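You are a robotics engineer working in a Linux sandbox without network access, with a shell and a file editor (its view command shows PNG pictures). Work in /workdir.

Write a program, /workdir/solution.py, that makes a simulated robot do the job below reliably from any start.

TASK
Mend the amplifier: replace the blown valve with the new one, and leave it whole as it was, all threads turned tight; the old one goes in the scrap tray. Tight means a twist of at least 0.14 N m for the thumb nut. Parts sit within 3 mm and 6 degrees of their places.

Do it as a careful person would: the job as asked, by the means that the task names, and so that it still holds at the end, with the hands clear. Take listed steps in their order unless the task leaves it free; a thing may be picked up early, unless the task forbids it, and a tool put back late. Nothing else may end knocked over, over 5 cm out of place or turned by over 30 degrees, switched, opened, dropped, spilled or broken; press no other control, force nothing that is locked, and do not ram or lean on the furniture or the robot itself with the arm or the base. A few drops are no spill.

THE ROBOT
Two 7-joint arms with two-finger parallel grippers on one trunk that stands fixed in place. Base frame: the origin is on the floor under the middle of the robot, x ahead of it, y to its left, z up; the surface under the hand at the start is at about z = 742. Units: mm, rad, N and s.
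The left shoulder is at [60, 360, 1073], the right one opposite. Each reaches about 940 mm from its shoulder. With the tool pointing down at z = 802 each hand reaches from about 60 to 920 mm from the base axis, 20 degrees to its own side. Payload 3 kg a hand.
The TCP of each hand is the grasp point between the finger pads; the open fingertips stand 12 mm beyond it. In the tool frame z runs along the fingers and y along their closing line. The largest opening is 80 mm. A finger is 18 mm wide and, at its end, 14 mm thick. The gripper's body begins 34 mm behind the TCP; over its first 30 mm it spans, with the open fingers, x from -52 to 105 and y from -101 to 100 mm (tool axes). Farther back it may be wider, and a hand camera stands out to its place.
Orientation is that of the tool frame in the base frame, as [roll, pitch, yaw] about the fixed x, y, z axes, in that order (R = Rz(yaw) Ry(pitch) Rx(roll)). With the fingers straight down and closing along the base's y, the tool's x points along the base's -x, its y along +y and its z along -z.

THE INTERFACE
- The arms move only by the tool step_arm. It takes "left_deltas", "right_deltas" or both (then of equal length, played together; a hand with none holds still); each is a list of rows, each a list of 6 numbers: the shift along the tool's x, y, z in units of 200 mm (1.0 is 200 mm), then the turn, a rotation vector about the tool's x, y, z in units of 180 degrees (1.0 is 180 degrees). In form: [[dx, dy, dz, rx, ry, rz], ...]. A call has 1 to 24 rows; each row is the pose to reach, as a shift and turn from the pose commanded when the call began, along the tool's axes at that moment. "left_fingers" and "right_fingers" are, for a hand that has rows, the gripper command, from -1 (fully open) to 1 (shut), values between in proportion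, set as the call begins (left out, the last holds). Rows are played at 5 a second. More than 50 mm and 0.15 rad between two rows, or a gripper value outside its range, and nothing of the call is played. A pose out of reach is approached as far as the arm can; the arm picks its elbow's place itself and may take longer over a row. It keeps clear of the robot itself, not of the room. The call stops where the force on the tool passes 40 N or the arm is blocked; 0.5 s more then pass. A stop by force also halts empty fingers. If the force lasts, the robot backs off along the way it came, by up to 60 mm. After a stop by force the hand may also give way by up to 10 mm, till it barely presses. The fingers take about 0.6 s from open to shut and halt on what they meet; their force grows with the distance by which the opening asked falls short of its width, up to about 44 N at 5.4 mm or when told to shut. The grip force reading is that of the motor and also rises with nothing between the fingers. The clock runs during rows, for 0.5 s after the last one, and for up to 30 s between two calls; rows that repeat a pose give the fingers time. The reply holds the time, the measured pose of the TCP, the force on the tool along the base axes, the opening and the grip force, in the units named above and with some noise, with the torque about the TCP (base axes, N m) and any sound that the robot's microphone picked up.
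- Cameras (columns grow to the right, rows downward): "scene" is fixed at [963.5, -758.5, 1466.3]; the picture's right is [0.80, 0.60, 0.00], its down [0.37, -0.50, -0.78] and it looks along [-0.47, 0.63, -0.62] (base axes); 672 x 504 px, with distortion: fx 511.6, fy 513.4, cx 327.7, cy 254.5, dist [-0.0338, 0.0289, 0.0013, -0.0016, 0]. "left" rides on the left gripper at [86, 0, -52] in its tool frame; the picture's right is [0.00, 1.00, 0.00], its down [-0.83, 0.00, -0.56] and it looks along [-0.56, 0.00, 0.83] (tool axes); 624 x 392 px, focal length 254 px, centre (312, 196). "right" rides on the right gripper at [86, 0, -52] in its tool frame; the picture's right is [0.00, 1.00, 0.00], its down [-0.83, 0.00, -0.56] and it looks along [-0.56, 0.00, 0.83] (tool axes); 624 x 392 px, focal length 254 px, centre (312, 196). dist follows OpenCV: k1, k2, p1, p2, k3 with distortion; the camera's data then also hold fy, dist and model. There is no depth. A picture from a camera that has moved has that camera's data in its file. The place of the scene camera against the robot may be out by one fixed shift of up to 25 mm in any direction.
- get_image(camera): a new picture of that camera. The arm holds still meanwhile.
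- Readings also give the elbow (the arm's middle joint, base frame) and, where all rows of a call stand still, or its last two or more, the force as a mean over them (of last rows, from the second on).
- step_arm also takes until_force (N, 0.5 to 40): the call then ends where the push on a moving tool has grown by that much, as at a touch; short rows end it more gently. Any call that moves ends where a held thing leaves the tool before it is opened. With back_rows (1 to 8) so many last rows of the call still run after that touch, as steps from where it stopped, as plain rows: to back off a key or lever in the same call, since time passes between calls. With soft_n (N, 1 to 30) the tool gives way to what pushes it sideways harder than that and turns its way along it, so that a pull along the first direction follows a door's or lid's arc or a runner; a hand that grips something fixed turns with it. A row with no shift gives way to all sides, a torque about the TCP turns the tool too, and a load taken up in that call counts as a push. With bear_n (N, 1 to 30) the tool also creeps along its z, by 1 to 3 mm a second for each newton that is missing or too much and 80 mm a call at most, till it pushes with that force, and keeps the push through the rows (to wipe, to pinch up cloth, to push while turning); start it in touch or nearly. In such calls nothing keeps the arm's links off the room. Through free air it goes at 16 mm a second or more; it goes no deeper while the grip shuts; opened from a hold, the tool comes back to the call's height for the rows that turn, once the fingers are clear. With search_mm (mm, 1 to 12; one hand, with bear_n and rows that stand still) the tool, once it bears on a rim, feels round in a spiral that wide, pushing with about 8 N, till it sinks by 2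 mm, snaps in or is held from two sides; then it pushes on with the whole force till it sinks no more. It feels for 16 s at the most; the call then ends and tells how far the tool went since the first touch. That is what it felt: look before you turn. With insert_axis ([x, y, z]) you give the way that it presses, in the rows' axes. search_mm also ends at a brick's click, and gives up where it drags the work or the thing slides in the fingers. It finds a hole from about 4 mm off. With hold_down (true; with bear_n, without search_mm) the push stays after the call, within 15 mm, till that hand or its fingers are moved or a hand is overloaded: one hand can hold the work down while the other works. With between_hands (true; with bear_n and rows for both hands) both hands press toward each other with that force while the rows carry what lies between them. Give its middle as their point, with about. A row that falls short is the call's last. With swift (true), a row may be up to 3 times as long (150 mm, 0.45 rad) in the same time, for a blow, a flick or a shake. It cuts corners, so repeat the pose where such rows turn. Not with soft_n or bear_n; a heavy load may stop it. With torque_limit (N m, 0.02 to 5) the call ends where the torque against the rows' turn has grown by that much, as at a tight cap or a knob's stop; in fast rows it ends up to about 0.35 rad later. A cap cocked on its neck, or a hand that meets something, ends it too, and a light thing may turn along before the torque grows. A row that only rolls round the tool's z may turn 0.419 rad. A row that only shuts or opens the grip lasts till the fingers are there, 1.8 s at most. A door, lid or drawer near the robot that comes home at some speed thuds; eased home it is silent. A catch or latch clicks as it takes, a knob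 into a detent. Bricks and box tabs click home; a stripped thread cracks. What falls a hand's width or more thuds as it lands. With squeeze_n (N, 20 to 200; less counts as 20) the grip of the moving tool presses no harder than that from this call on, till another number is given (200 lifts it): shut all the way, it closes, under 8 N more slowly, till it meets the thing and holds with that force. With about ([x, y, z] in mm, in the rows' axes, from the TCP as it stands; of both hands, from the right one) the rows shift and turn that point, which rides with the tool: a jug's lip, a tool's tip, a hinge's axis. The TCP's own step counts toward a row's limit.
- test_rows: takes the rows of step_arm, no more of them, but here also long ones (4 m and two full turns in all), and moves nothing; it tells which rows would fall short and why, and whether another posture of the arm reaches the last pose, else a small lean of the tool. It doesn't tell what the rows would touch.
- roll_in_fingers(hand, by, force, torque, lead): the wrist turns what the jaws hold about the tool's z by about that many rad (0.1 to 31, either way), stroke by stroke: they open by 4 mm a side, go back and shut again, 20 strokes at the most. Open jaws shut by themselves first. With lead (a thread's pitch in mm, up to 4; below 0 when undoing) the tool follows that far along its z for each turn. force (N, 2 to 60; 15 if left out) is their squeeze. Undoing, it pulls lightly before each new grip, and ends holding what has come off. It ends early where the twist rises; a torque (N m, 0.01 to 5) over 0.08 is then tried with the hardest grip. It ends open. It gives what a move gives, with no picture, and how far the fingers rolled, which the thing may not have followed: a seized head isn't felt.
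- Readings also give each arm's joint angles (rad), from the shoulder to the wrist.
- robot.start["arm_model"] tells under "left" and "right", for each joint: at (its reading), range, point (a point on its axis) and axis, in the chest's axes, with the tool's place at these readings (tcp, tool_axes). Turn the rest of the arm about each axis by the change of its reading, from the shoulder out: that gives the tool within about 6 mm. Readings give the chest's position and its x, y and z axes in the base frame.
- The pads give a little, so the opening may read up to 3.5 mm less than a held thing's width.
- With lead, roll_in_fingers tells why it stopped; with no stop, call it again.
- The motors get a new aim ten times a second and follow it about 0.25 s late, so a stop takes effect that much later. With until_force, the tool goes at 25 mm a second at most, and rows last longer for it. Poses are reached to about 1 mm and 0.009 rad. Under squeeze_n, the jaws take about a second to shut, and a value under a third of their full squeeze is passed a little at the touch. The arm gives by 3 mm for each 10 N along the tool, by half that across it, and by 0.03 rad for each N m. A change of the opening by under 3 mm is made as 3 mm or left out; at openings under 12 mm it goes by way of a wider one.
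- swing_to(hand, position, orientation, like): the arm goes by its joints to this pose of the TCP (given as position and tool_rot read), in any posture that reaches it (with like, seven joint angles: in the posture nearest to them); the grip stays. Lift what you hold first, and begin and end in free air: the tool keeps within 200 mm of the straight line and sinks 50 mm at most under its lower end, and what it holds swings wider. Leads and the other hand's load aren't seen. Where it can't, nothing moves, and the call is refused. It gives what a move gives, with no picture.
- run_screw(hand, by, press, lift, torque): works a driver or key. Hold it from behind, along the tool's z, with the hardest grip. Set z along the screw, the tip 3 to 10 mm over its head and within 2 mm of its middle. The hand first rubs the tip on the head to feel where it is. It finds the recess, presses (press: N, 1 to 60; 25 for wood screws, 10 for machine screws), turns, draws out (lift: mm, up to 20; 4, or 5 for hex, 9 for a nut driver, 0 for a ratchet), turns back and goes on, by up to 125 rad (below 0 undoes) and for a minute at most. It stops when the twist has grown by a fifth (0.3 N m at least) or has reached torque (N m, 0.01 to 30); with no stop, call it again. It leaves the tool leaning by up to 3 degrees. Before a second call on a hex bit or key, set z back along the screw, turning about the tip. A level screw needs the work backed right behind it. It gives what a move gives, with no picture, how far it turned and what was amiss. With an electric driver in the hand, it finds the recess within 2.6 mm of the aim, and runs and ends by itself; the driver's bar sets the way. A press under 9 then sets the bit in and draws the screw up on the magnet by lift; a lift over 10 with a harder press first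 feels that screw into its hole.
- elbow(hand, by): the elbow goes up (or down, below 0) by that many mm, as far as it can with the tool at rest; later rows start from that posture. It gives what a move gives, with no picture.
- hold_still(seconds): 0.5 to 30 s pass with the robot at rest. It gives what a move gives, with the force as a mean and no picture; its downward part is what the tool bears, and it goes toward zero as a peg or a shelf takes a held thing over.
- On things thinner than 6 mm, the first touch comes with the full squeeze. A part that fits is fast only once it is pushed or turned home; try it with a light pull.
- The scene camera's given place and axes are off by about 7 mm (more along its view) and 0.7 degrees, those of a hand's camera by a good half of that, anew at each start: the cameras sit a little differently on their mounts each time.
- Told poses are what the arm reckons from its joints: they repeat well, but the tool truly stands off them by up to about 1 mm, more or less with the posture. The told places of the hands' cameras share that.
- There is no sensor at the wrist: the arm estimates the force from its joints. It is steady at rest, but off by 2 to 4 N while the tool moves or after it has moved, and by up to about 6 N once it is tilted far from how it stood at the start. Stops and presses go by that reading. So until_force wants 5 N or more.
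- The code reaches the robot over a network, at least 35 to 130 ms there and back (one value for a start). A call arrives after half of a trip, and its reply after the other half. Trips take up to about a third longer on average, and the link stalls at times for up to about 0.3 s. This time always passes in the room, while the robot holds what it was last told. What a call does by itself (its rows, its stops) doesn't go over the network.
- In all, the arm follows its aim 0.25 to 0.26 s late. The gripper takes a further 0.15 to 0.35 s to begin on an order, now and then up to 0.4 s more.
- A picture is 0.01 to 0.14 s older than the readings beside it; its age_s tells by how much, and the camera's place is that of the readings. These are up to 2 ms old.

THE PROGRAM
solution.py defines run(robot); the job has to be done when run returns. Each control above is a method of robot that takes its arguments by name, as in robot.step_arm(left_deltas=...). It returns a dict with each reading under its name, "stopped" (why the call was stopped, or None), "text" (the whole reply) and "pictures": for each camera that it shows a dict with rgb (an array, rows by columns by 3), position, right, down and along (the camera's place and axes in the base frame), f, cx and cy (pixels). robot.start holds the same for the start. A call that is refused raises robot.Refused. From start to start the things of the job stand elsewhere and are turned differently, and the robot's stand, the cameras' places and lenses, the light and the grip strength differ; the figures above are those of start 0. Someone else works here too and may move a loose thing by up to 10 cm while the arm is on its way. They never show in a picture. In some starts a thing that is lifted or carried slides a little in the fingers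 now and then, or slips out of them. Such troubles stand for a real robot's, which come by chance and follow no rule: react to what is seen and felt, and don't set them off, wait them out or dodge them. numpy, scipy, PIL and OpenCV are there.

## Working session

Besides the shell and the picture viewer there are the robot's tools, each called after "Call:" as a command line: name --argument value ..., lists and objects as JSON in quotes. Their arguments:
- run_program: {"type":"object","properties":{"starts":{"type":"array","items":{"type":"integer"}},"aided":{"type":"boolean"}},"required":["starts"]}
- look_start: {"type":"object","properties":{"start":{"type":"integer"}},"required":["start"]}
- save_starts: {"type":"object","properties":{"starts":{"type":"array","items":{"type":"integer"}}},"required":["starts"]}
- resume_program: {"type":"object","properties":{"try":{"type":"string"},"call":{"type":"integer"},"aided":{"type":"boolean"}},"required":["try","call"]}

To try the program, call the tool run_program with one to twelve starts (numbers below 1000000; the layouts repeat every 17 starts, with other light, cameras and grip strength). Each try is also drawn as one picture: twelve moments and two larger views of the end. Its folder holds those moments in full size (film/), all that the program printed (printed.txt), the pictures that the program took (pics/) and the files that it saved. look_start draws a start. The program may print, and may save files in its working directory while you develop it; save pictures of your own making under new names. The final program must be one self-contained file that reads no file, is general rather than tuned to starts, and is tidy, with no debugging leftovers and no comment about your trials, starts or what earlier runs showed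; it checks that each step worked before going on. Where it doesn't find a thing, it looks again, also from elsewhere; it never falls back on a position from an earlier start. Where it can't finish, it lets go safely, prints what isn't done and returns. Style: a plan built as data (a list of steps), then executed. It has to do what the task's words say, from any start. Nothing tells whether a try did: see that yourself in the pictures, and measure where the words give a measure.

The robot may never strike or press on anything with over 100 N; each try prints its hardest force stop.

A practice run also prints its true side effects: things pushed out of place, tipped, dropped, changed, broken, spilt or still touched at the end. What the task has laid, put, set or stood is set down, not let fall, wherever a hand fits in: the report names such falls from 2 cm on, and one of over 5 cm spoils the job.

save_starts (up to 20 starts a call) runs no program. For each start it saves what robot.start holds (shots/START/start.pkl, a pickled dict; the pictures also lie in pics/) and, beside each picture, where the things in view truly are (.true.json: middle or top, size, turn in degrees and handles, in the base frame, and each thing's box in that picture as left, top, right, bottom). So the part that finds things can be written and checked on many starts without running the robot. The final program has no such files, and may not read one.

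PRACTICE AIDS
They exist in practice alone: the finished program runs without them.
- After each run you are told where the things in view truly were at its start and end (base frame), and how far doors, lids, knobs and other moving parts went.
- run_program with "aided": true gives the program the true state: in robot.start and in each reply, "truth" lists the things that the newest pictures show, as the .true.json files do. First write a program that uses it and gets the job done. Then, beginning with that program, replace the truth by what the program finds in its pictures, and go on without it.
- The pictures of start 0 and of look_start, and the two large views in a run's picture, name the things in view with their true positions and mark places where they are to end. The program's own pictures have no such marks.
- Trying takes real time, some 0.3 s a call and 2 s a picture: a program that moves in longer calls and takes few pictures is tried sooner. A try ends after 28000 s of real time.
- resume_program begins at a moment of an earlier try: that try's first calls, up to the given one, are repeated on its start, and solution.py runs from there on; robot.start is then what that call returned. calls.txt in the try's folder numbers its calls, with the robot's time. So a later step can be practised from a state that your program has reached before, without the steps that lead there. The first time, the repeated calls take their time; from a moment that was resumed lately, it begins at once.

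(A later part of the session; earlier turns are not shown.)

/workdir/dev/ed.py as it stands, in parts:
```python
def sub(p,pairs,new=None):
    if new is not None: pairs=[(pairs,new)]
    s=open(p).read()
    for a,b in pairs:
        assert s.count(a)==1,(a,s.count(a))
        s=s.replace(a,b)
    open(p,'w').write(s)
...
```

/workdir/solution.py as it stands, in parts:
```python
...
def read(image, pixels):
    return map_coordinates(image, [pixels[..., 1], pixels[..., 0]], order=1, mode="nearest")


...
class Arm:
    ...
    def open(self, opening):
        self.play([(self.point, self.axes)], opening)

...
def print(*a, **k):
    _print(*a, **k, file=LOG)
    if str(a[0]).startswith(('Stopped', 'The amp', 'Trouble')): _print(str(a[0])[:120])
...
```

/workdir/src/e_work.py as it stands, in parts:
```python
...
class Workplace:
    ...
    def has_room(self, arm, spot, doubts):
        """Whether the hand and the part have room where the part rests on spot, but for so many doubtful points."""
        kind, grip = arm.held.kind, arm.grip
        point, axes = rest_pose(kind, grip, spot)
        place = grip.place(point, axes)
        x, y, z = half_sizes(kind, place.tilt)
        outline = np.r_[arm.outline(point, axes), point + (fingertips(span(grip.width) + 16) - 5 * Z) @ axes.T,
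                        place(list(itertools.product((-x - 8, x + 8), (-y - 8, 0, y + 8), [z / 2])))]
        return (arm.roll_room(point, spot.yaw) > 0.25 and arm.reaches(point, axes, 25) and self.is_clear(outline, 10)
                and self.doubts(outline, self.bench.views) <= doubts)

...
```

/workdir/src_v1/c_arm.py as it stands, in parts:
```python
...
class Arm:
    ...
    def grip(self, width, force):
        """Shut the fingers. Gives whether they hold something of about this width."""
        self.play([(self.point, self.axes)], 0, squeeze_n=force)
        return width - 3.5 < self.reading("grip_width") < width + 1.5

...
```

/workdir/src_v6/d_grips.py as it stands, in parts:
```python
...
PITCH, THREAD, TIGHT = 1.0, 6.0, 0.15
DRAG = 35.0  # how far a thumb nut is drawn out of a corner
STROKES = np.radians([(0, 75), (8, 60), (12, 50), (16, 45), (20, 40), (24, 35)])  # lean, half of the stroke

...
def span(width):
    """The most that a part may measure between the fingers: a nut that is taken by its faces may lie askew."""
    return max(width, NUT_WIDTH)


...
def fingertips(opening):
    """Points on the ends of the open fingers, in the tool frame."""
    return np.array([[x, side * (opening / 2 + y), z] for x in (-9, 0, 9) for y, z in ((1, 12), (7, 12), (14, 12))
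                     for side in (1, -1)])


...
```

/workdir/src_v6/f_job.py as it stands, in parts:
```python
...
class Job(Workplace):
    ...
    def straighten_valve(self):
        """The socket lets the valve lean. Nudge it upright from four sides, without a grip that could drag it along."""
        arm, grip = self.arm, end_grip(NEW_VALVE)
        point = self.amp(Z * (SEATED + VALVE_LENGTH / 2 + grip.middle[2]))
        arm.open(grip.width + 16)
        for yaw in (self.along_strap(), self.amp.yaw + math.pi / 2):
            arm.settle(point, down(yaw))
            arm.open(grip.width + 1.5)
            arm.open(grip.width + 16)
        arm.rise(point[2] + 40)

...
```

Call:
resume_program --try "050_start5" --call 663 --aided true

```text
start 5: the program ran to its end; ended at 1400 s after 171 calls; force stops 0; side effects: none; picture: runs/052_start5/film.png
truly, at the start (base frame, mm): valve amplifier middle [747.0, 50.0, 817.0], turned -111.0 degrees; valve cage middle [735.0, -1.0, 856.0], turned -111.0 degrees; new valve middle [627.0, -413.0, 758.0], turned -179.0 degrees; thumb nut middle [758.0, 57.0, 893.0], turned -111.0 degrees; thumb nut middle [712.0, -58.0, 893.0], turned -111.0 degrees; blown valve middle [735.0, -1.0, 842.0], turned -111.0 degrees; scrap tray top [376.0, -387.0, 754.0], turned 40.0 degrees; plywood job board middle [455.0, -382.0, 754.0], turned -99.0 degrees; scrap tray middle [376.0, -387.0, 762.0], turned 40.0 degrees; tailpiece middle [457.0, 155.0, 747.0], turned -90.0 degrees; polish bottle middle [370.0, -80.0, 792.0], turned -90.0 degrees; finger guard middle [566.0, 229.0, 755.0], turned -90.0 degrees; leaflet middle [799.0, -380.0, 873.0], turned -90.0 degrees; pickup ring middle [447.0, 221.0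, 744.0], turned -90.0 degrees; guard rest middle [567.0, 230.0, 747.0], turned -90.0 degrees; orange duster middle [520.0, -18.0, 762.0], its own corners [[569.0, 14.0, 741.0], [595.0, -58.0, 743.0], [475.0, 12.0, 771.0], [455.0, 55.0, 741.0]], 20% lying open
truly, at the end (base frame, mm): valve amplifier middle [745.0, 50.0, 817.0], turned -112.0 degrees; valve cage middle [732.0, 0.0, 856.0], turned -112.0 degrees; new valve middle [627.0, -413.0, 758.0], turned -179.0 degrees; thumb nut middle [755.0, 57.0, 893.0], turned -112.0 degrees; thumb nut middle [551.0, 108.0, 746.0], turned -76.0 degrees; blown valve middle [732.0, 0.0, 842.0], turned -112.0 degrees; scrap tray top [376.0, -387.0, 754.0], turned 40.0 degrees; scrap tray middle [376.0, -387.0, 762.0], turned 40.0 degrees; plywood job board middle [455.0, -382.0, 754.0], turned -99.0 degrees; pickup ring middle [447.0, 297.0, 744.0], turned -90.0 degrees; covered pickup middle [335.0, 221.0, 753.0], turned -90.0 degrees; pickup ring middle [447.0, 221.0, 744.0], turned -90.0 degrees
The amplifier is mended.
```

Call:
resume_program --try "050_start14" --call 616 --aided true

```text
start 14: the program ran to its end; ended at 1187 s after 103 calls; force stops 0; side effects: none; picture: runs/053_start14/film.png
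truly, at the start (base frame, mm): valve amplifier middle [747.0, -21.0, 817.0], turned -94.0 degrees; valve cage middle [750.0, -73.0, 856.0], turned -94.0 degrees; new valve middle [371.0, -578.0, 765.0], turned -114.0 degrees; thumb nut middle [755.0, -11.0, 893.0], turned -94.0 degrees; thumb nut middle [746.0, -135.0, 893.0], turned -94.0 degrees; blown valve middle [750.0, -73.0, 842.0], turned -94.0 degrees; scrap tray top [542.0, -398.0, 754.0], turned 39.0 degrees; polish bottle middle [420.0, -230.0, 792.0], turned -90.0 degrees; fret oil bottle middle [351.0, -230.0, 783.0], turned -90.0 degrees; pick tin middle [428.0, -155.0, 770.0], turned -90.0 degrees; finger guard middle [616.0, 78.0, 755.0], turned -90.0 degrees; wax jar middle [351.0, -155.0, 765.0], turned -90.0 degrees; guard rest middle [617.0, 80.0, 747.0], turned -90.0 degrees; pickup ring middle [497.0, 71.0, 744.0], turned -90.0 degrees; orange duster middle [570.0, -168.0, 762.0], its own corners [[619.0, -136.0, 741.0], [645.0, -208.0, 743.0], [525.0, -138.0, 771.0], [505.0, -95.0, 741.0]], 20% lying open; pickup ring middle [497.0, 147.0, 744.0], turned -90.0 degrees
truly, at the end (base frame, mm): valve amplifier middle [747.0, -21.0, 817.0], turned -94.0 degrees; valve cage middle [750.0, -73.0, 856.0], turned -94.0 degrees; new valve middle [371.0, -578.0, 765.0], turned -114.0 degrees; thumb nut middle [540.0, -36.0, 746.0], turned 150.0 degrees; thumb nut middle [746.0, -135.0, 893.0], turned -94.0 degrees; blown valve middle [750.0, -73.0, 842.0], turned -94.0 degrees; scrap tray top [542.0, -398.0, 754.0], turned 39.0 degrees; plywood job board middle [451.0, -526.0, 754.0], turned -90.0 degrees; scrap tray middle [542.0, -398.0, 762.0], turned 39.0 degrees; polish bottle middle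 [420.0, -230.0, 792.0], turned -90.0 degrees; fret oil bottle middle [351.0, -230.0, 783.0], turned -90.0 degrees
The amplifier is mended.
```

Call:
resume_program --try "050_start0" --call 448 --aided true

```text
start 0: the program ran to its end; ended at 1659 s after 538 calls; force stops 0; side effects: none; picture: runs/054_start0/film.png
truly, at the start (base frame, mm): valve amplifier middle [765.0, 165.0, 817.0], turned -59.0 degrees; valve cage middle [798.0, 124.0, 856.0], turned -59.0 degrees; new valve middle [465.0, -335.0, 765.0], turned -154.0 degrees; thumb nut middle [766.0, 177.0, 893.0], turned -59.0 degrees; thumb nut middle [830.0, 71.0, 893.0], turned -59.0 degrees; blown valve middle [798.0, 124.0, 842.0], turned -59.0 degrees; scrap tray top [523.0, -465.0, 754.0], turned 107.0 degrees; finger guard middle [566.0, 229.0, 755.0], turned -90.0 degrees; plywood job board middle [469.0, -378.0, 754.0], turned -94.0 degrees; guard rest middle [567.0, 230.0, 747.0], turned -90.0 degrees; polish bottle middle [370.0, -80.0, 792.0], turned -90.0 degrees; tailpiece middle [457.0, 155.0, 747.0], turned -90.0 degrees; scrap tray middle [523.0, -465.0, 762.0], turned 107.0 degrees; pickup ring middle [447.0, 221.0, 744.0], turned -90.0 degrees; pickup ring middle [447.0, 297.0, 744.0], turned -90.0 degrees; leaflet middle [799.0, -380.0, 873.0], turned -90.0 degrees
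truly, at the end (base frame, mm): valve amplifier middle [765.0, 165.0, 817.0], turned -59.0 degrees; valve cage middle [798.0, 124.0, 856.0], turned -59.0 degrees; new valve middle [465.0, -335.0, 765.0], turned -154.0 degrees; thumb nut middle [766.0, 177.0, 893.0], turned -59.0 degrees; thumb nut middle [746.0, 41.0, 749.0], turned -7.0 degrees; blown valve middle [798.0, 124.0, 842.0], turned -59.0 degrees; scrap tray top [523.0, -465.0, 754.0], turned 107.0 degrees; scrap tray middle [523.0, -465.0, 762.0], turned 107.0 degrees; plywood job board middle [469.0, -378.0, 754.0], turned -94.0 degrees; pickup ring middle [447.0, 297.0, 744.0], turned -90.0 degrees; covered pickup middle [335.0, 221.0, 753.0], turned -90.0 degrees; pickup ring middle [447.0, 221.0, 744.0], turned -90.0 degrees
Trouble while I tried to regain: I cannot draw the thumb nut into the open.
Trouble while I tried to regain: the left hand missed the thumb nut.
Trouble while I tried to regain: I cannot draw the thumb nut into the open.
Trouble while I tried to regain: I cannot draw the thumb nut into the open.
Stopped. Not done: regain; clear.
```

Call:
resume_program --try "050_start12" --call 782 --aided true

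```text
start 12: the program ran to its end; ended at 1503 s after 117 calls; force stops 1, the hardest at 40 N; side effects: none; picture: runs/055_start12/film.png
truly, at the start (base frame, mm): valve amplifier middle [716.0, -4.0, 817.0], turned -87.0 degrees; valve cage middle [725.0, -55.0, 856.0], turned -87.0 degrees; new valve middle [362.0, -706.0, 765.0], turned -126.0 degrees; thumb nut middle [722.0, 7.0, 893.0], turned -87.0 degrees; thumb nut middle [728.0, -117.0, 893.0], turned -87.0 degrees; blown valve middle [725.0, -55.0, 842.0], turned -87.0 degrees; scrap tray top [571.0, -536.0, 753.0], turned 14.0 degrees; plywood job board middle [451.0, -489.0, 754.0], turned -88.0 degrees; scrap tray middle [572.0, -536.0, 761.0], turned 14.0 degrees; finger guard middle [566.0, 128.0, 755.0], turned -90.0 degrees; leaflet middle [799.0, -480.0, 873.0], turned -90.0 degrees; guard rest middle [567.0, 130.0, 747.0], turned -90.0 degrees
truly, at the end (base frame, mm): valve amplifier middle [716.0, -4.0, 817.0], turned -87.0 degrees; valve cage middle [725.0, -55.0, 856.0], turned -87.0 degrees; new valve middle [362.0, -706.0, 765.0], turned -126.0 degrees; thumb nut middle [567.0, -19.0, 746.0], turned -44.0 degrees; thumb nut middle [728.0, -117.0, 893.0], turned -87.0 degrees; blown valve middle [725.0, -55.0, 842.0], turned -87.0 degrees; scrap tray top [571.0, -536.0, 753.0], turned 14.0 degrees; plywood job board middle [451.0, -489.0, 754.0], turned -88.0 degrees; scrap tray middle [572.0, -536.0, 761.0], turned 14.0 degrees; polish bottle middle [370.0, -180.0, 792.0], turned -90.0 degrees; fret oil bottle middle [301.0, -180.0, 783.0], turned -90.0 degrees
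Trouble while I tried to regain: the thumb nut slipped out of the right hand.
The amplifier is mended.
```

```bash
cd /workdir && for d in runs/05[1-5]_start*; do echo "== $d"; grep "grasp\|\] drag\|dragged\|!!\|REGAINED\|STOP\|fit_loose\|take:" $d/log.txt | cut -c1-175 | head -24; done
```

```text
== runs/051_start16
    [45 p12] fit_loose: thumb nut (<[701.9 311.9 746.5] 0.0>, 0.97) floor 740.0 truth [([702.0, 311.0, 746.0], 73.0, 0)]
    [46] grasp left thumb nut at [697.4 307.2 756.4] yaw 46 z-axis [ 35.  36. -87.] middle [-0.7 -0.  11.8] lean 30 w 22.0+16 cost (15.60)
    [57 p12] take: l [697.5 307.4 756.5] d[ 0.   0.4 -0.1] F[-1.1, -1.1, 0.2] w20.6/23.6
    [79 p15] fit_loose: thumb nut (<[665.4 243.4 746.5] 0.0>, 0.99) floor 740.0 truth [([665.0, 243.0, 746.0], 107.0, 0)]
    [80] grasp left thumb nut at [663.  243.3 755.9] yaw 1 z-axis [ 34.   1. -94.] middle [0.9 0.  9.6] lean 20 w 22.0+16 cost (2.02)
    [94 p15] take: l [663.6 243.2 755.5] d[ 0.6 -0.1 -0.4] F[0.3, 0.1, -0.3] w20.6/21.7
REGAINED
== runs/052_start5
    [48 p12] fit_loose: thumb nut (<[649.6 143.4 751. ] 46.0 t90>, 0.90) floor 740.0 truth [([650.0, 145.0, 750.0], -35.0, 90)]
    [49] grasp left thumb nut at [648.3 144.6 757.8] yaw -44 z-axis [ 19. -18. -97.] middle [0. 0. 7.] lean -64 w 13.0+16 cost (26.88)
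    [63 p12] take: l [648.3 144.7 757.7] d[ 0.   0.1 -0.1] F[-3.0, -1.0, 1.5] w13.0/22.9
    [85 p15] fit_loose: thumb nut (<[591.1 123.7 751. ] 306.0 t90>, 0.95) floor 740.0 truth [([592.0, 126.0, 750.0], 37.0, 90)]
    [86] grasp left thumb nut at [593.3 120.7 757.8] yaw -54 z-axis [-15.  21. -97.] middle [ 1.9 -0.   7.5] lean 75 w 22.0+16 cost (20.17)
    [95 p15] take: l [593.4 120.8 757.3] d[ 0.2 -0.  -0.8] F[-0.7, 0.4, 0.4] w21.1/24.0
    [117 p18] fit_loose: thumb nut (<[521.5 108.7 751. ] 276.0 t90>, 0.94) floor 740.0 truth [([522.0, 109.0, 749.0], -65.0, 46)]
    [118] grasp left thumb nut at [522.2 102.1 756.4] yaw -84 z-axis [ -7.  67. -74.] middle [1.3 0.  8.5] lean 48 w 22.0+16 cost (15.04)
    [127 p18] take: l [522.4 102.1 757.1] d[ 0.  -0.   0.8] F[-1.1, -0.4, -0.5] w21.2/23.7
    [151 p21] fit_loose: thumb nut (<[380.6  80.3 746.5] 0.0>, 0.99) floor 740.0 truth [([382.0, 80.0, 746.0], -146.0, 0)]
    [152] grasp left thumb nut at [380.6  80.3 755.5] yaw -127 z-axis [   0.    0. -100.] middle [0. 0. 9.] lean -0 w 22.0+16 cost (2.28)
    [161 p21] take: l [381.   80.3 755.4] d[ 0.3 -0.1 -0.1] F[-2.1, 0.1, 1.6] w21.2/23.9
REGAINED
== runs/053_start14
    [44 p12] fit_loose: thumb nut (<[672.2  24.4 746.5] 0.0>, 0.99) floor 740.0 truth [([672.0, 23.0, 746.0], 164.0, 0)]
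    [46] grasp left thumb nut at [668.7  24.7 756.4] yaw -4 z-axis [ 50.  -4. -87.] middle [ 1.9 -0.  10.3] lean 30 w 22.0+16 cost (11.59)
    [54 p12] take: l [669.   24.8 756. ] d[0.1 0.2 0.5] F[-1.5, 0.9, -0.2] w21.1/21.3
    [78 p15] fit_loose: thumb nut (<[611.9 -26.1 746.5] 0.0>, 0.98) floor 740.0 truth [([611.0, -27.0, 746.0], -159.0, 0)]
    [79] grasp right thumb nut at [611.9 -26.1 755.5] yaw -4 z-axis [   0.    0. -100.] middle [0. 0. 9.] lean -0 w 22.0+16 cost (3.48)
    [93 p15] take: r [611.6 -26.6 755.4] d[-0.3 -0.5 -0.1] F[2.2, -1.1, 0.3] w21.1/21.8
REGAINED
== runs/054_start0
    [44 p12] fit_loose: thumb nut (<[744.1  45.3 746.5] 0.0>, 0.98) floor 740.0 truth [([750.0, 47.0, 749.0], -47.0, 46)]
    [49] drag right at [739.8  42.8 765. ] yaw 30 z-axis [   0.    0. -100.] shift [-30.3 -17.5   0. ] cost 26.1
      dragged r [709.9  25.1 765.8] d[ 0.6 -0.4  0.4] F[-1.0, -0.3, -0.7] w0.0/0.0 [([749.0, 49.0, 749.0], -37.0, 46)]
    [80 p16] fit_loose: thumb nut (<[743.4  46.5 746.5] 0.0>, 0.97) floor 740.0 truth [([749.0, 49.0, 749.0], -37.0, 46)]
    [81] drag left at [733.4  42.4 767.4] yaw -90 z-axis [  0.  34. -94.] shift [-35.   0.   0.] cost 39.4
      dragged l [699.4  41.5 767.2] d[ 0.7 -0.9  1.3] F[3.3, -1.3, 5.4] w0.0/25.0 [([749.0, 49.0, 749.0], -37.0, 46)]
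    [111 p20] fit_loose: thumb nut (<[743.1  46.9 746.5] 0.0>, 0.96) floor 740.0 truth [([749.0, 49.0, 749.0], -37.0, 46)]
    [112 p20] can_take: no left [739.   32.9 767.4]
    [115] drag right at [739.   32.9 767.4] yaw -180 z-axis [ 34.  -0. -94.] shift [ -0. -35.   0.] cost 51.2
      dragged r [738.2  -1.9 763.1] d[-0.6  0.3 -0.3] F[-1.4, 1.0, -0.4] w0.0/0.1 [([749.0, 49.0, 749.0], -36.0, 46)]
    [151 p24] fit_loose: thumb nut (<[743.1  46.4 746.5] 0.0>, 0.97) floor 740.0 truth [([749.0, 49.0, 749.0], -36.0, 46)]
    [155] drag right at [725.8  51.  765. ] yaw 75 z-axis [   0.    0. -100.] shift [-33.8   9.1   0. ] cost 62.9
      dragged r [692.5  60.  760.6] d[ 0.5 -0.3  2.2] F[1.2, -1.3, 4.1] w0.0/0.0 [([749.0, 48.0, 749.0], -38.0, 46)]
   !! OutOfReach I cannot draw the thumb nut into the open | take_nut:1605 < <lambda>:2106 < fetch:1343 < regain:2106 < wrapped:2067
    [187 p31] fit_loose: thumb nut (<[742.9  48.3 746.5] 0.0>, 0.98) floor 740.0 truth [([749.0, 48.0, 749.0], -38.0, 46)]
    [191] drag right at [738.6  45.8 765. ] yaw 30 z-axis [   0.    0. -100.] shift [-30.3 -17.5   0. ] cost 74.4
      dragged r [708.5  28.2 762.6] d[0.4 0.2 0.4] F[0.0, -0.7, -1.5] w0.0/24.8 [([743.0, 45.0, 749.0], -32.0, 46)]
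    [220 p35] fit_loose: thumb nut (<[737.6  42.1 746.5] 0.0>, 0.97) floor 740.0 truth [([743.0, 45.0, 749.0], -32.0, 46)]
    [221] grasp left thumb nut at [731.2  38.3 755.3] yaw 31 z-axis [ 18.  11. -98.] middle [-5.5 -0.  10.2] lean 12 w 22.0+8 cost (22.16)
   !! Trouble the left hand missed the thumb nut | take:907 < grasp:1329 < grasp:2005 < pick:1310 < take_nut:1602 < <lambda>:2106
    [265 p45] fit_loose: thumb nut (<[750.5  42.8 746.5] 0.0>, 0.99) floor 740.0 truth [([751.0, 44.0, 746.0], 0.0, 0)]
    [269] drag right at [740.5  38.7 767.4] yaw 90 z-axis [  0.  34. -94.] shift [-35.   0.   0.] cost 81.4
      dragged r [706.9  38.5 767.1] d[ 1.2 -0.4  1.7] F[1.4, -0.4, 5.0] w0.0/2.6 [([751.0, 44.0, 746.0], 0.0, 0)]
    [302 p49] fit_loose: thumb nut (<[750.3  43.  746.5] 0.0>, 0.98) floor 740.0 truth [([751.0, 44.0, 746.0], 0.0, 0)]
== runs/055_start12
    [45 p12] fit_loose: thumb nut (<[628.  -50.4 746.5] 0.0>, 1.00) floor 740.0 truth [([628.0, -51.0, 746.0], -14.0, 0)]
    [46] grasp right thumb nut at [623.2 -50.7 755.4] yaw 3 z-axis [ 26.   1. -97.] middle [-2.3 -0.   9.9] lean 15 w 22.0+16 cost (12.97)
    [60 p12] take: r [623.9 -49.6 754.8] d[ 0.7  1.1 -0.6] F[0.2, -0.2, -2.9] w21.4/21.0
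      [64] STOP stopped in row 3 (right hand): the held thing left the tool; the commanded pose is now the measured one
   !! Trouble the thumb nut slipped out of the right hand | check_hold:802 < play:792 < move:820 < travel:870 < set_down:1390 < put_aside:1402 < fetch:1346
    [96 p22] fit_loose: thumb nut (<[540.2   9.4 746.5] 0.0>, 1.00) floor 740.0 truth [([541.0, 9.0, 746.0], -15.0, 0)]
    [97] grasp right thumb nut at [540.2   9.4 755.5] yaw 33 z-axis [   0.    0. -100.] middle [0. 0. 9.] lean -0 w 22.0+16 cost (1.73)
    [106 p22] take: r [539.7   9.4 755.8] d[-0.8  0.1  0.2] F[-0.2, 0.4, -1.7] w21.1/21.9
REGAINED
```

```bash
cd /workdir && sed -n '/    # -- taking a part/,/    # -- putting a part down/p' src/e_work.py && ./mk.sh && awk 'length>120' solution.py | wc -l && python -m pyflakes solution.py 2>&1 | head
```

```text
    # -- taking a part

    def arms_for(self, point, axes, tips, views):
        """The arms that can take a pose without meeting anything known, each with what speaks against it."""
        yaw = bearing(axes[:, 1]) - math.pi / 2
        cost = sum(8 * math.exp(-norm(point - bad.point) / 20 - norm(axes - bad.axes).max()) for bad in self.bad_holds)
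        for arm in (self.left, self.right):
            outline = np.r_[tips, arm.outline(point, axes)]
            if (arm.reaches(point, axes) and arm.roll_room(point, yaw) > 0.1
                    and self.is_clear(np.r_[outline, outline - 25 * axes[:, 2]], 2)):
                strain = norm(point - arm.shoulder) / 400 + 0.3 * abs(wrap(yaw - arm.azimuth(point)))
                yield arm, cost + strain + 0.5 * self.doubts(outline[len(tips):], views + self.bench.views)

    def failures(self, place, gripping):
        """How many grips, or how many drags, have come to nothing at this place."""
        return sum(bool(bad.grip) == gripping and place.apart(bad.point) < 25 for bad in self.bad_holds)

    def grips(self, part, holds, views, suits, spare=16, short=0):
        """The holds for which the fingers have room, if need be a little higher up. A leaning hand may stop short."""
        place = part.place
        support = place.point[2] - half_sizes(part.kind, place.tilt)[2]
        for point, axes, width, cost in holds:
            point = point - short * unit(axes[:, 2] * FLAT)
            tips = point + fingertips(span(width) + spare) @ axes.T
            lift = max(0.0, (np.maximum(self.floor(tips, 2), support) + 1.5 - tips[:, 2]).max())
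            if lift > min(place.point[2] - support + 1, 12):
                continue
            point, tips = point + Z * lift, tips + Z * lift
            grip = Grip((place.point - point) @ axes, place.axis() @ axes, width)
            cost += 0.3 * lift + short + (16 - spare) / 2 + 10 * self.failures(place, True)
            for arm, more in self.arms_for(point, axes, tips, views):
                more += 4 * math.sqrt(max(self.doubts(tips - back * axes[:, 2], views) for back in (5, 12, 19)))
                yield Hold(cost + more + 8 * (not suits(arm, grip)), arm, point, axes, grip, spare)

    def drags(self, place, views, least):
        """The ways to draw a nut from its place towards open, level ground. They cost at least so much."""
        support = place.point[2] - half_sizes(NUT, place.tilt)[2]
        for way in map(heading, np.radians(range(0, 360, 15))):
            ground = grid(level(place.point + DRAG * way, support + 5), 20, 5.0, bearing(way))
            step = self.floor(ground, 2) - support
            if np.any(step < -12):
                continue
            crowded = np.sum((step > 1) | ~self.bench.before_leaflets(ground)) + self.doubts(ground, views)
            for point, axes, cost in nut_presses(place, way):
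                tips = point + fingertips(0) @ axes.T
                for arm, more in self.arms_for(point, axes, tips, views):
                    if self.is_clear(np.r_[tips, arm.outline(point, axes)] + DRAG * way, 2):
                        more += crowded / 4 + self.doubts(tips + 10 * Z, views)
                        yield Hold(least + cost + more, arm, point, axes, shift=DRAG * way)

    def pick(self, part, holds, views, suits):
        """Take the part up by the hold that suits best. A nut that lies badly for that is drawn aside instead."""
        holds = list(holds)
        rated = list(self.grips(part, holds, views, suits))
        worth_a_drag = 24 + 6 * part.place.tilt + 10 * self.failures(part.place, False)
        if part.kind is NUT and all(hold.cost > 16 for hold in rated):
            for spare, short in ((8, 0), (16, 3), (8, 3), (8, 6), (8, 9)):
                rated += self.grips(part, holds, views, suits, spare, short)
        if part.kind is NUT and all(hold.cost > worth_a_drag for hold in rated):
            rated += self.drags(part.place, views, worth_a_drag)
        rated.sort(key=lambda hold: hold.cost)
        hold = next((hold for hold in rated[:40] if self.use(hold.arm).can_take(hold.point, hold.axes)), None)
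        if hold is None:
            raise OutOfReach(f"the hand has no room beside the {part.kind.name}")
        self.bad_holds.append(hold)
        if hold.grip:
            self.grasp(hold.arm, part, hold.point, hold.axes, hold.grip, hold.spare)
            self.bad_holds.pop()
        else:
            self.drag(hold.arm, part, hold.point, hold.axes, hold.shift)
        hold.arm.rise(hold.point[2] + 30, 6.0)

    def approach(self, arm, part, point, axes):
        """Come down by feel, at last along the fingers."""
        near = point - 25 * axes[:, 2]
        arm.travel(arm.drawn_in(level(near, max(near[2] + 20, TALLEST + 20)), axes, 1.0), axes)
        if not arm.feel(near - arm.point):
            arm.settle(near)
            arm.feel(25 * axes[:, 2])
        if norm(arm.measured()[0] - point) > 5:
            raise Trouble(f"the fingers met something on their way to the {part.kind.name}")

    def grasp(self, arm, part, point, axes, grip, spare=16):
        arm.open(span(grip.width) + spare)
        self.approach(arm, part, point, axes)
        arm.take(part, grip)

    def drag(self, arm, part, point, axes, shift):
        arm.shut(0, GENTLE)
        self.approach(arm, part, point + 6 * Z, axes)
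        arm.lower(point[2])
        arm.shift(-Z * 2.5)
        arm.feel(shift, [20.0])
        part.state, part.place = RESTING, Place(part.place.point + 0.6 * shift)

    def fetch(self, part, take_up, suits):
        """Get the part into a grip that suits. Where it lies badly for that, move it to a spot with more room first."""
        for tried in range(8):
            if not self.holder():
                take_up()
            if suits(self.holder(), self.holder().grip):
                return
            self.put_aside(nearer=60.0 if tried else 0.0)
        raise Trouble(f"I cannot get a good grip on the {part.kind.name}")

    # -- putting a part down
0
python3.13: No module named pyflakes
```

```bash
cd /workdir && sed -n 1,200p src/b_see.py
```

```text
# ---------------------------------------------------------------------------------------------------- pictures

GLARE = 200  # a face that is brighter than this has lost its colour


class Camera:
    """A pinhole camera. fix is the shift and the turn, in its own axes, from its told place to its true one."""

    def __init__(self, data, fix):
        u, _, vt = np.linalg.svd(np.array([data["right"], data["down"], data["along"]], float).T)
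        self.data = data
        self.axes = u @ vt @ turn(fix[3:])
        self.point = np.asarray(data["position"], float) + u @ vt @ fix[:3]
        self.focal, self.centre = data["f"], np.array([data["cx"], data["cy"]]) - 0.5

    def pixel(self, points):
        seen = (np.asarray(points, float) - self.point) @ self.axes
        return seen[..., :2] / np.maximum(seen[..., 2:], 1e-3) * self.focal + self.centre

    def ray(self, pixel):
        return self.axes @ np.append((pixel - self.centre) / self.focal, 1.0)

    def slide(self, point, z):
        """The point at height z that shows in the same place of the picture."""
        return self.point + (point - self.point) * (z - self.point[2]) / (point[..., 2:] - self.point[2])

    def sample(self, image, points):
        pixel = np.clip(self.pixel(points), -9, 9999).astype(np.float32)
        return cv2.remap(image, pixel[..., 0], pixel[..., 1], cv2.INTER_LINEAR)


class View(Camera):
    """A picture, with maps (0 to 1) of the materials that it shows. gain takes out the camera's colour cast."""

    def __init__(self, data, fix, gain=1.0):
        super().__init__(data, fix)
        self.rgb = (data["rgb"] * gain).astype(np.float32)
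        self.light = self.rgb.mean(2)
        r, g, b = cv2.split(np.log(cv2.GaussianBlur(self.rgb, (0, 0), 0.8) + 4))
        warm, yellow = r - g, g - b
        self.open = np.ones_like(self.light)
        self.open[int(self.centre[1] + 0.21 * self.focal):] = 0  # the rows that the hand's own fingers stand in
        self.green = self.open * ramp(warm, -0.15, -0.3) * ramp(yellow, 0.1, 0.2)
        red = self.open * ramp(warm - yellow, 0.3, 0.5)
        self.red = filled(red.copy())
        self.on_red = self.red - red
        self.plywood = self.open * ramp(yellow - warm, 0.02, 0.1) * ramp(warm, 0.04, 0.12) * ramp(yellow, 0.22, 0.32)
        self.table = self.open * ramp(np.hypot(warm - 0.35, (yellow - 0.32) * 0.8), 0.2, 0.14)
        self.table *= ramp(yellow - warm, 0.17, 0.11)
        self.brass = ramp(yellow - warm, 0.33, 0.55) * ramp(warm, 0.0, 0.15)
        self.grey = ramp(np.hypot(warm - 0.03, yellow - 0.07), 0.4, 0.14)
        self.steel = self.open * self.grey
        self.dark = self.steel * ramp(self.light / np.median(self.light), 1.5, 0.95)
        shade = self.light / np.median(self.light / (1 + 0.6 * self.plywood - 0.25 * self.green))
        tan = self.open * ramp(yellow - warm, 0.06, 0.14) * ramp(np.abs(warm - 0.3), 0.2, 0.12) * ramp(shade, 1.5, 1.3)
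        tan = cv2.morphologyEx(patches(tan * (1 - self.brass), 5), cv2.MORPH_CLOSE, np.ones((15, 15)))
        ends = ramp(shade, 0.7, 0.5) * ramp(warm, 0.05, 0.12) - patches(self.grey * ramp(shade, 1.0, 1.6), 7) / 2
        self.burnt = tan + (cv2.dilate(tan, np.ones((61, 61))) - tan) * ends  # a white dome counts below 0

    def shows(self, material, points):
        points = np.asarray(points, float)
        return self.sample(getattr(self, material), points.reshape(len(points), -1, 3)).reshape(points.shape[:-1])

    def blank(self, material, corners):
        """Wipe the body with these corners out of a material's map."""
        if np.all((corners - self.point) @ self.axes[:, 2] > 10):
            cv2.fillConvexPoly(getattr(self, material), cv2.convexHull(self.pixel(corners).astype(np.int32)), 0)

    def balance(self):
        """The gain that gives the green mat its usual colour."""
        mat = self.rgb[self.green > 0.9]
        if len(mat) < 3000:
            return 1.0
        r, g, b = np.median(mat, 0) + 4
        return np.clip([math.exp(-0.48) * g / r, 1.0, math.exp(-0.37) * g / b], 0.85, 1.18)


def patches(image, size):
    """The map without what is thinner than so many pixels."""
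    return cv2.morphologyEx(image, cv2.MORPH_OPEN, np.ones((size, size)))


def filled(image):
    """The map with the hollows of its blobs filled in."""
    for outline in cv2.findContours((image > 0.5).astype(np.uint8), cv2.RETR_EXTERNAL, cv2.CHAIN_APPROX_SIMPLE)[0]:
        cv2.fillConvexPoly(image, cv2.convexHull(outline), 1.0)
    return image


def read(image, pixels):
    return map_coordinates(image, [pixels[..., 1], pixels[..., 0]], order=1, mode="nearest")


def likeness(patch, pattern, mask=None):
    score = cv2.matchTemplate(patch, pattern, cv2.TM_CCOEFF_NORMED, mask=mask)
    return np.where(np.abs(score) <= 1.01, score, 0)


def summit(score):
    """Where a map is highest, in cells from its middle, and its value there."""
    i, j = np.unravel_index(score.argmax(), score.shape)
    if not (0 < i < score.shape[0] - 1 and 0 < j < score.shape[1] - 1):
        return np.zeros(3), 0.0
    di, dj = ((a - c) / (2 * (a - 2 * b + c) - 1e-9) for a, b, c in (score[i - 1:i + 2, j], score[i, j - 1:j + 2]))
    return np.array([i + di - score.shape[0] // 2, j + dj - score.shape[1] // 2, 0.0]), float(score[i, j])


def best(fits):
    """The pair (place, score) with the highest score."""
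    return max(fits, key=lambda fit: fit[1])


def find_mark(view, place, mark, reach, cell=0.25, image=None):
    """Look round place for a mark (radius, drawing) on a level face. Gives its place and the correlation."""
    radius, drawing = mark
    x, y, _ = np.moveaxis(grid(0, radius, cell), -1, 0)
    blur = 0.7 * norm(place.point - view.point) / view.focal / cell
    pattern = cv2.GaussianBlur(drawing(x, y).astype(np.float32), (0, 0), blur)
    patch = view.sample(view.light if image is None else image,
                        grid(place.point, round(radius / cell) * cell + reach, cell, place.yaw))
    shift, score = summit(likeness(patch, pattern, (np.hypot(x, y) <= radius).astype(np.float32)))
    return Place(place(shift * cell), place.yaw), score


DOTS = np.array([0 * X] + [13.0 * heading(math.pi / 8 + k * math.pi / 4) for k in range(8)])
ONE_DOT = 4.5, lambda x, y: np.hypot(x, y) > 2.25
ALL_DOTS = 19.0, lambda x, y: sum(np.hypot(x - a, y - b) < 2.25 for a, b, _ in DOTS) == 0
NEAR_DOTS = 13.0, lambda x, y: ALL_DOTS[1](x - 6, y)
NUT_HOLE = 8.0, lambda x, y: np.hypot(x, y) > 3.0
TRIANGLE = 11.0, lambda x, y: (y > -3.67) & (np.abs(x) < (7.33 - y) / 2)


def nut_shape(x, y, z):
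    return (np.abs(z) < NUT_HEIGHT / 2) & (np.hypot(x, y) < np.where(z > -2.5, 11, 7.5))


def valve_shape(x, y, z, pins=0.6, base=1.0, glass=0.3, anode=0.9, dome=0.8):
    along, out = z + VALVE_LENGTH / 2, np.hypot(x, y)
    bulb = np.hypot(np.maximum(along - (VALVE_LENGTH - GLASS_RADIUS), 0), out) < GLASS_RADIUS
    return np.select([(along > 2) & (along <= BASE_FROM) & (out < 9),
                      (along > BASE_FROM) & (along <= BASE_TO) & (out < BASE_RADIUS),
                      (along > 39) & (along < 70) & (out < 8),
                      (along > 73) & bulb,
                      (along > BASE_TO) & bulb], [pins, base, anode, dome, glass])


def blown_shape(x, y, z):
    return valve_shape(x, y, z - 2, pins=0.4, base=0.8, glass=1.0, anode=1.0, dome=-0.6)


def cage_shape(x, y, z):
    under, inside = CAGE_HEIGHT / 2 - z, (np.abs(z) < CAGE_HEIGHT / 2) & (np.hypot(x, y) < CAGE_WIDTH / 2)
    strap = (np.abs(under - 19) < 4.5) & (np.abs(x) < 10) & (np.abs(y) < 73)
    return np.maximum(inside * np.where(under < 22, 1.0, 0.5), strap)


def tray_shape(x, y, _):
    return np.hypot(np.maximum(np.abs(x) - 50, 0), np.maximum(np.abs(y) - 32.5, 0)) < 10


# A kind of loose thing: the material map that shows it, its half sizes, the radius of the room that it needs, its
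# density in that map, and the ways that it can rest, each a tilt with the range of turns that look different.
Kind = namedtuple("Kind", "name material half room shape stances")
NUT = Kind("thumb nut", "brass", (11, 11, 6.5), 17, nut_shape, [(UPRIGHT, 0), (LYING, 360)])
NEW_VALVE = Kind("new valve", "dark", (16, 16, 44.5), 45, valve_shape, [(LYING, 360)])
OLD_VALVE = Kind("blown valve", "burnt", (16, 16, 44.5), 45, blown_shape, [(LYING, 360), (UPRIGHT, 0)])
CAGE = Kind("cage", "steel", (23, 73, 48), 28, cage_shape, [(UPRIGHT, 180), (LYING, 360)])
TRAY = Kind("scrap tray", "red", (60, 42.5, 12), 70, tray_shape, [(UPRIGHT, 180)])


def half_sizes(kind, tilt):
    return np.array(kind.half[::-1] if abs(tilt - LYING) < 0.7 else kind.half)


def find_solid(views, kind, place, reach, cell):
    """Shift place, by up to reach, to where the part's outline fits the views best. Also gives the correlation."""
    half, scores = half_sizes(kind, place.tilt), []
    for view in views:
        slant = place.local(view.point)
        slant = slant / slant[2]
        size = np.round((half[:2] + np.abs(slant[:2]) * half[2] + 6) / cell) * cell
        layers = grid(0, size, cell) + slant * half[2] * np.linspace(-0.98, 0.98, 13)[:, None, None, None]
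        density = kind.shape(*np.moveaxis(layers @ turn(Y * place.tilt), -1, 0)).astype(np.float32)
        pattern = np.where(density.min(0) < 0, density.min(0), density.max(0))
        patch = view.shows(kind.material, grid(place.point, size + round(reach / cell) * cell, cell, place.yaw))
        scores.append(likeness(patch, cv2.GaussianBlur(pattern, (0, 0), 1.0)))
        if pattern.min() < 0:  # no fit without the dome
            dome = np.minimum(pattern, 0)
            scores[-1] *= ramp(cv2.matchTemplate(patch, dome / dome.sum(), cv2.TM_CCORR), 0.1, -0.15)
    shift, score = summit(np.sort(scores, 0)[len(views) // 3:].mean(0))  # something may hide it in one view of three
    return Place(place(shift * cell), place.yaw, place.tilt), score


def fit_part(views, kind, point, floor, raised=(0.0,)):
    """The part's middle and stance near point, resting on floor or so much over it. Also gives the correlation."""
    cell, fits = min(kind.half[0] / 8, 2.0), []
    for (tilt, spread), up in itertools.product(kind.stances, raised):
        middle = level(point, floor + up + half_sizes(kind, tilt)[2])
        rough, _ = best(find_solid(views, kind, Place(middle, yaw, tilt), 15 * cell, cell)
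                        for yaw in np.radians(range(0, spread + 1, 12)))
```

```bash
cd /workdir/dev && python - <<'E'
from ed import *
sub('/workdir/src/d_grips.py','''DRAG = 35.0  # how far a thumb nut is drawn out of a corner
''','''SPARE = 16  # how much wider than a part the fingers open
CRAMPED = [(8, 0), (SPARE, 3), (8, 3), (8, 6), (8, 9)]  # in a corner: that width, and how far the fingers stop short
DRAG = 35.0  # how far a thumb nut is drawn out of a corner that has no room for a grip
''')
p='/workdir/src/e_work.py'
sub(p,[('suits, spare=16, short=0):','suits, spare=SPARE, short=0):'),('(16 - spare) / 2','(SPARE - spare) / 2'),('((8, 0), (16, 3), (8, 3), (8, 6), (8, 9))','CRAMPED'),('grip, spare=16):','grip, spare=SPARE):'),('fingertips(span(grip.width) + 16) - 5 * Z','fingertips(span(grip.width) + SPARE) - 5 * Z')])
s=open('/workdir/src/f_job.py').read(); print(s.count('grip.width + 16')); open('/workdir/src/f_job.py','w').write(s.replace('grip.width + 16','grip.width + SPARE'))
E
cd .. && ./mk.sh && awk 'length>120' solution.py | wc -l && python - <<'E'
import ast,re,builtins,collections
s=open('/workdir/solution.py').read(); t=ast.parse(s)
defs=[n.name for n in ast.walk(t) if isinstance(n,(ast.FunctionDef,ast.ClassDef))]+[x.id for n in t.body if isinstance(n,ast.Assign) for tt in n.targets for x in ast.walk(tt) if isinstance(x,ast.Name)]+[a.asname or a.name for n in t.body if isinstance(n,(ast.Import,ast.ImportFrom)) for a in n.names]
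print('unused',[d for d in defs if len(re.findall(r'\b'+re.escape(d)+r'\b',s))<2])
names={n.id for n in ast.walk(t) if isinstance(n,ast.Name) and isinstance(n.ctx,ast.Load)}
bound=set(defs)|{n.id for n in ast.walk(t) if isinstance(n,ast.Name) and isinstance(n.ctx,ast.Store)}|{n.arg for n in ast.walk(t) if isinstance(n,ast.arg)}|{n.name for n in ast.walk(t) if isinstance(n,ast.ExceptHandler)}|set(dir(builtins))
print('undefined',names-bound); exec(compile(s,'s','exec'),{}); print(len(s.split('\n')))
E
grep -n "open(\|print(" solution.py | grep -v "\.open(\|def open"; cp solution.py sol_b.py; rm -rf src_v7; cp -r src src_v7
```

```text
2
0
unused ['__call__']
undefined set()
1926
1627:            print(f"The fallen thumb nut has to wait till the amplifier is open: {trouble}.")
1913:            print(f"Trouble while I tried to {step.name}: {trouble}.")
1923:            print("Stopped. Not done: " + "; ".join(left.name for left in PLAN[done:]) + ".")
1925:    print("The amplifier is mended.")
```

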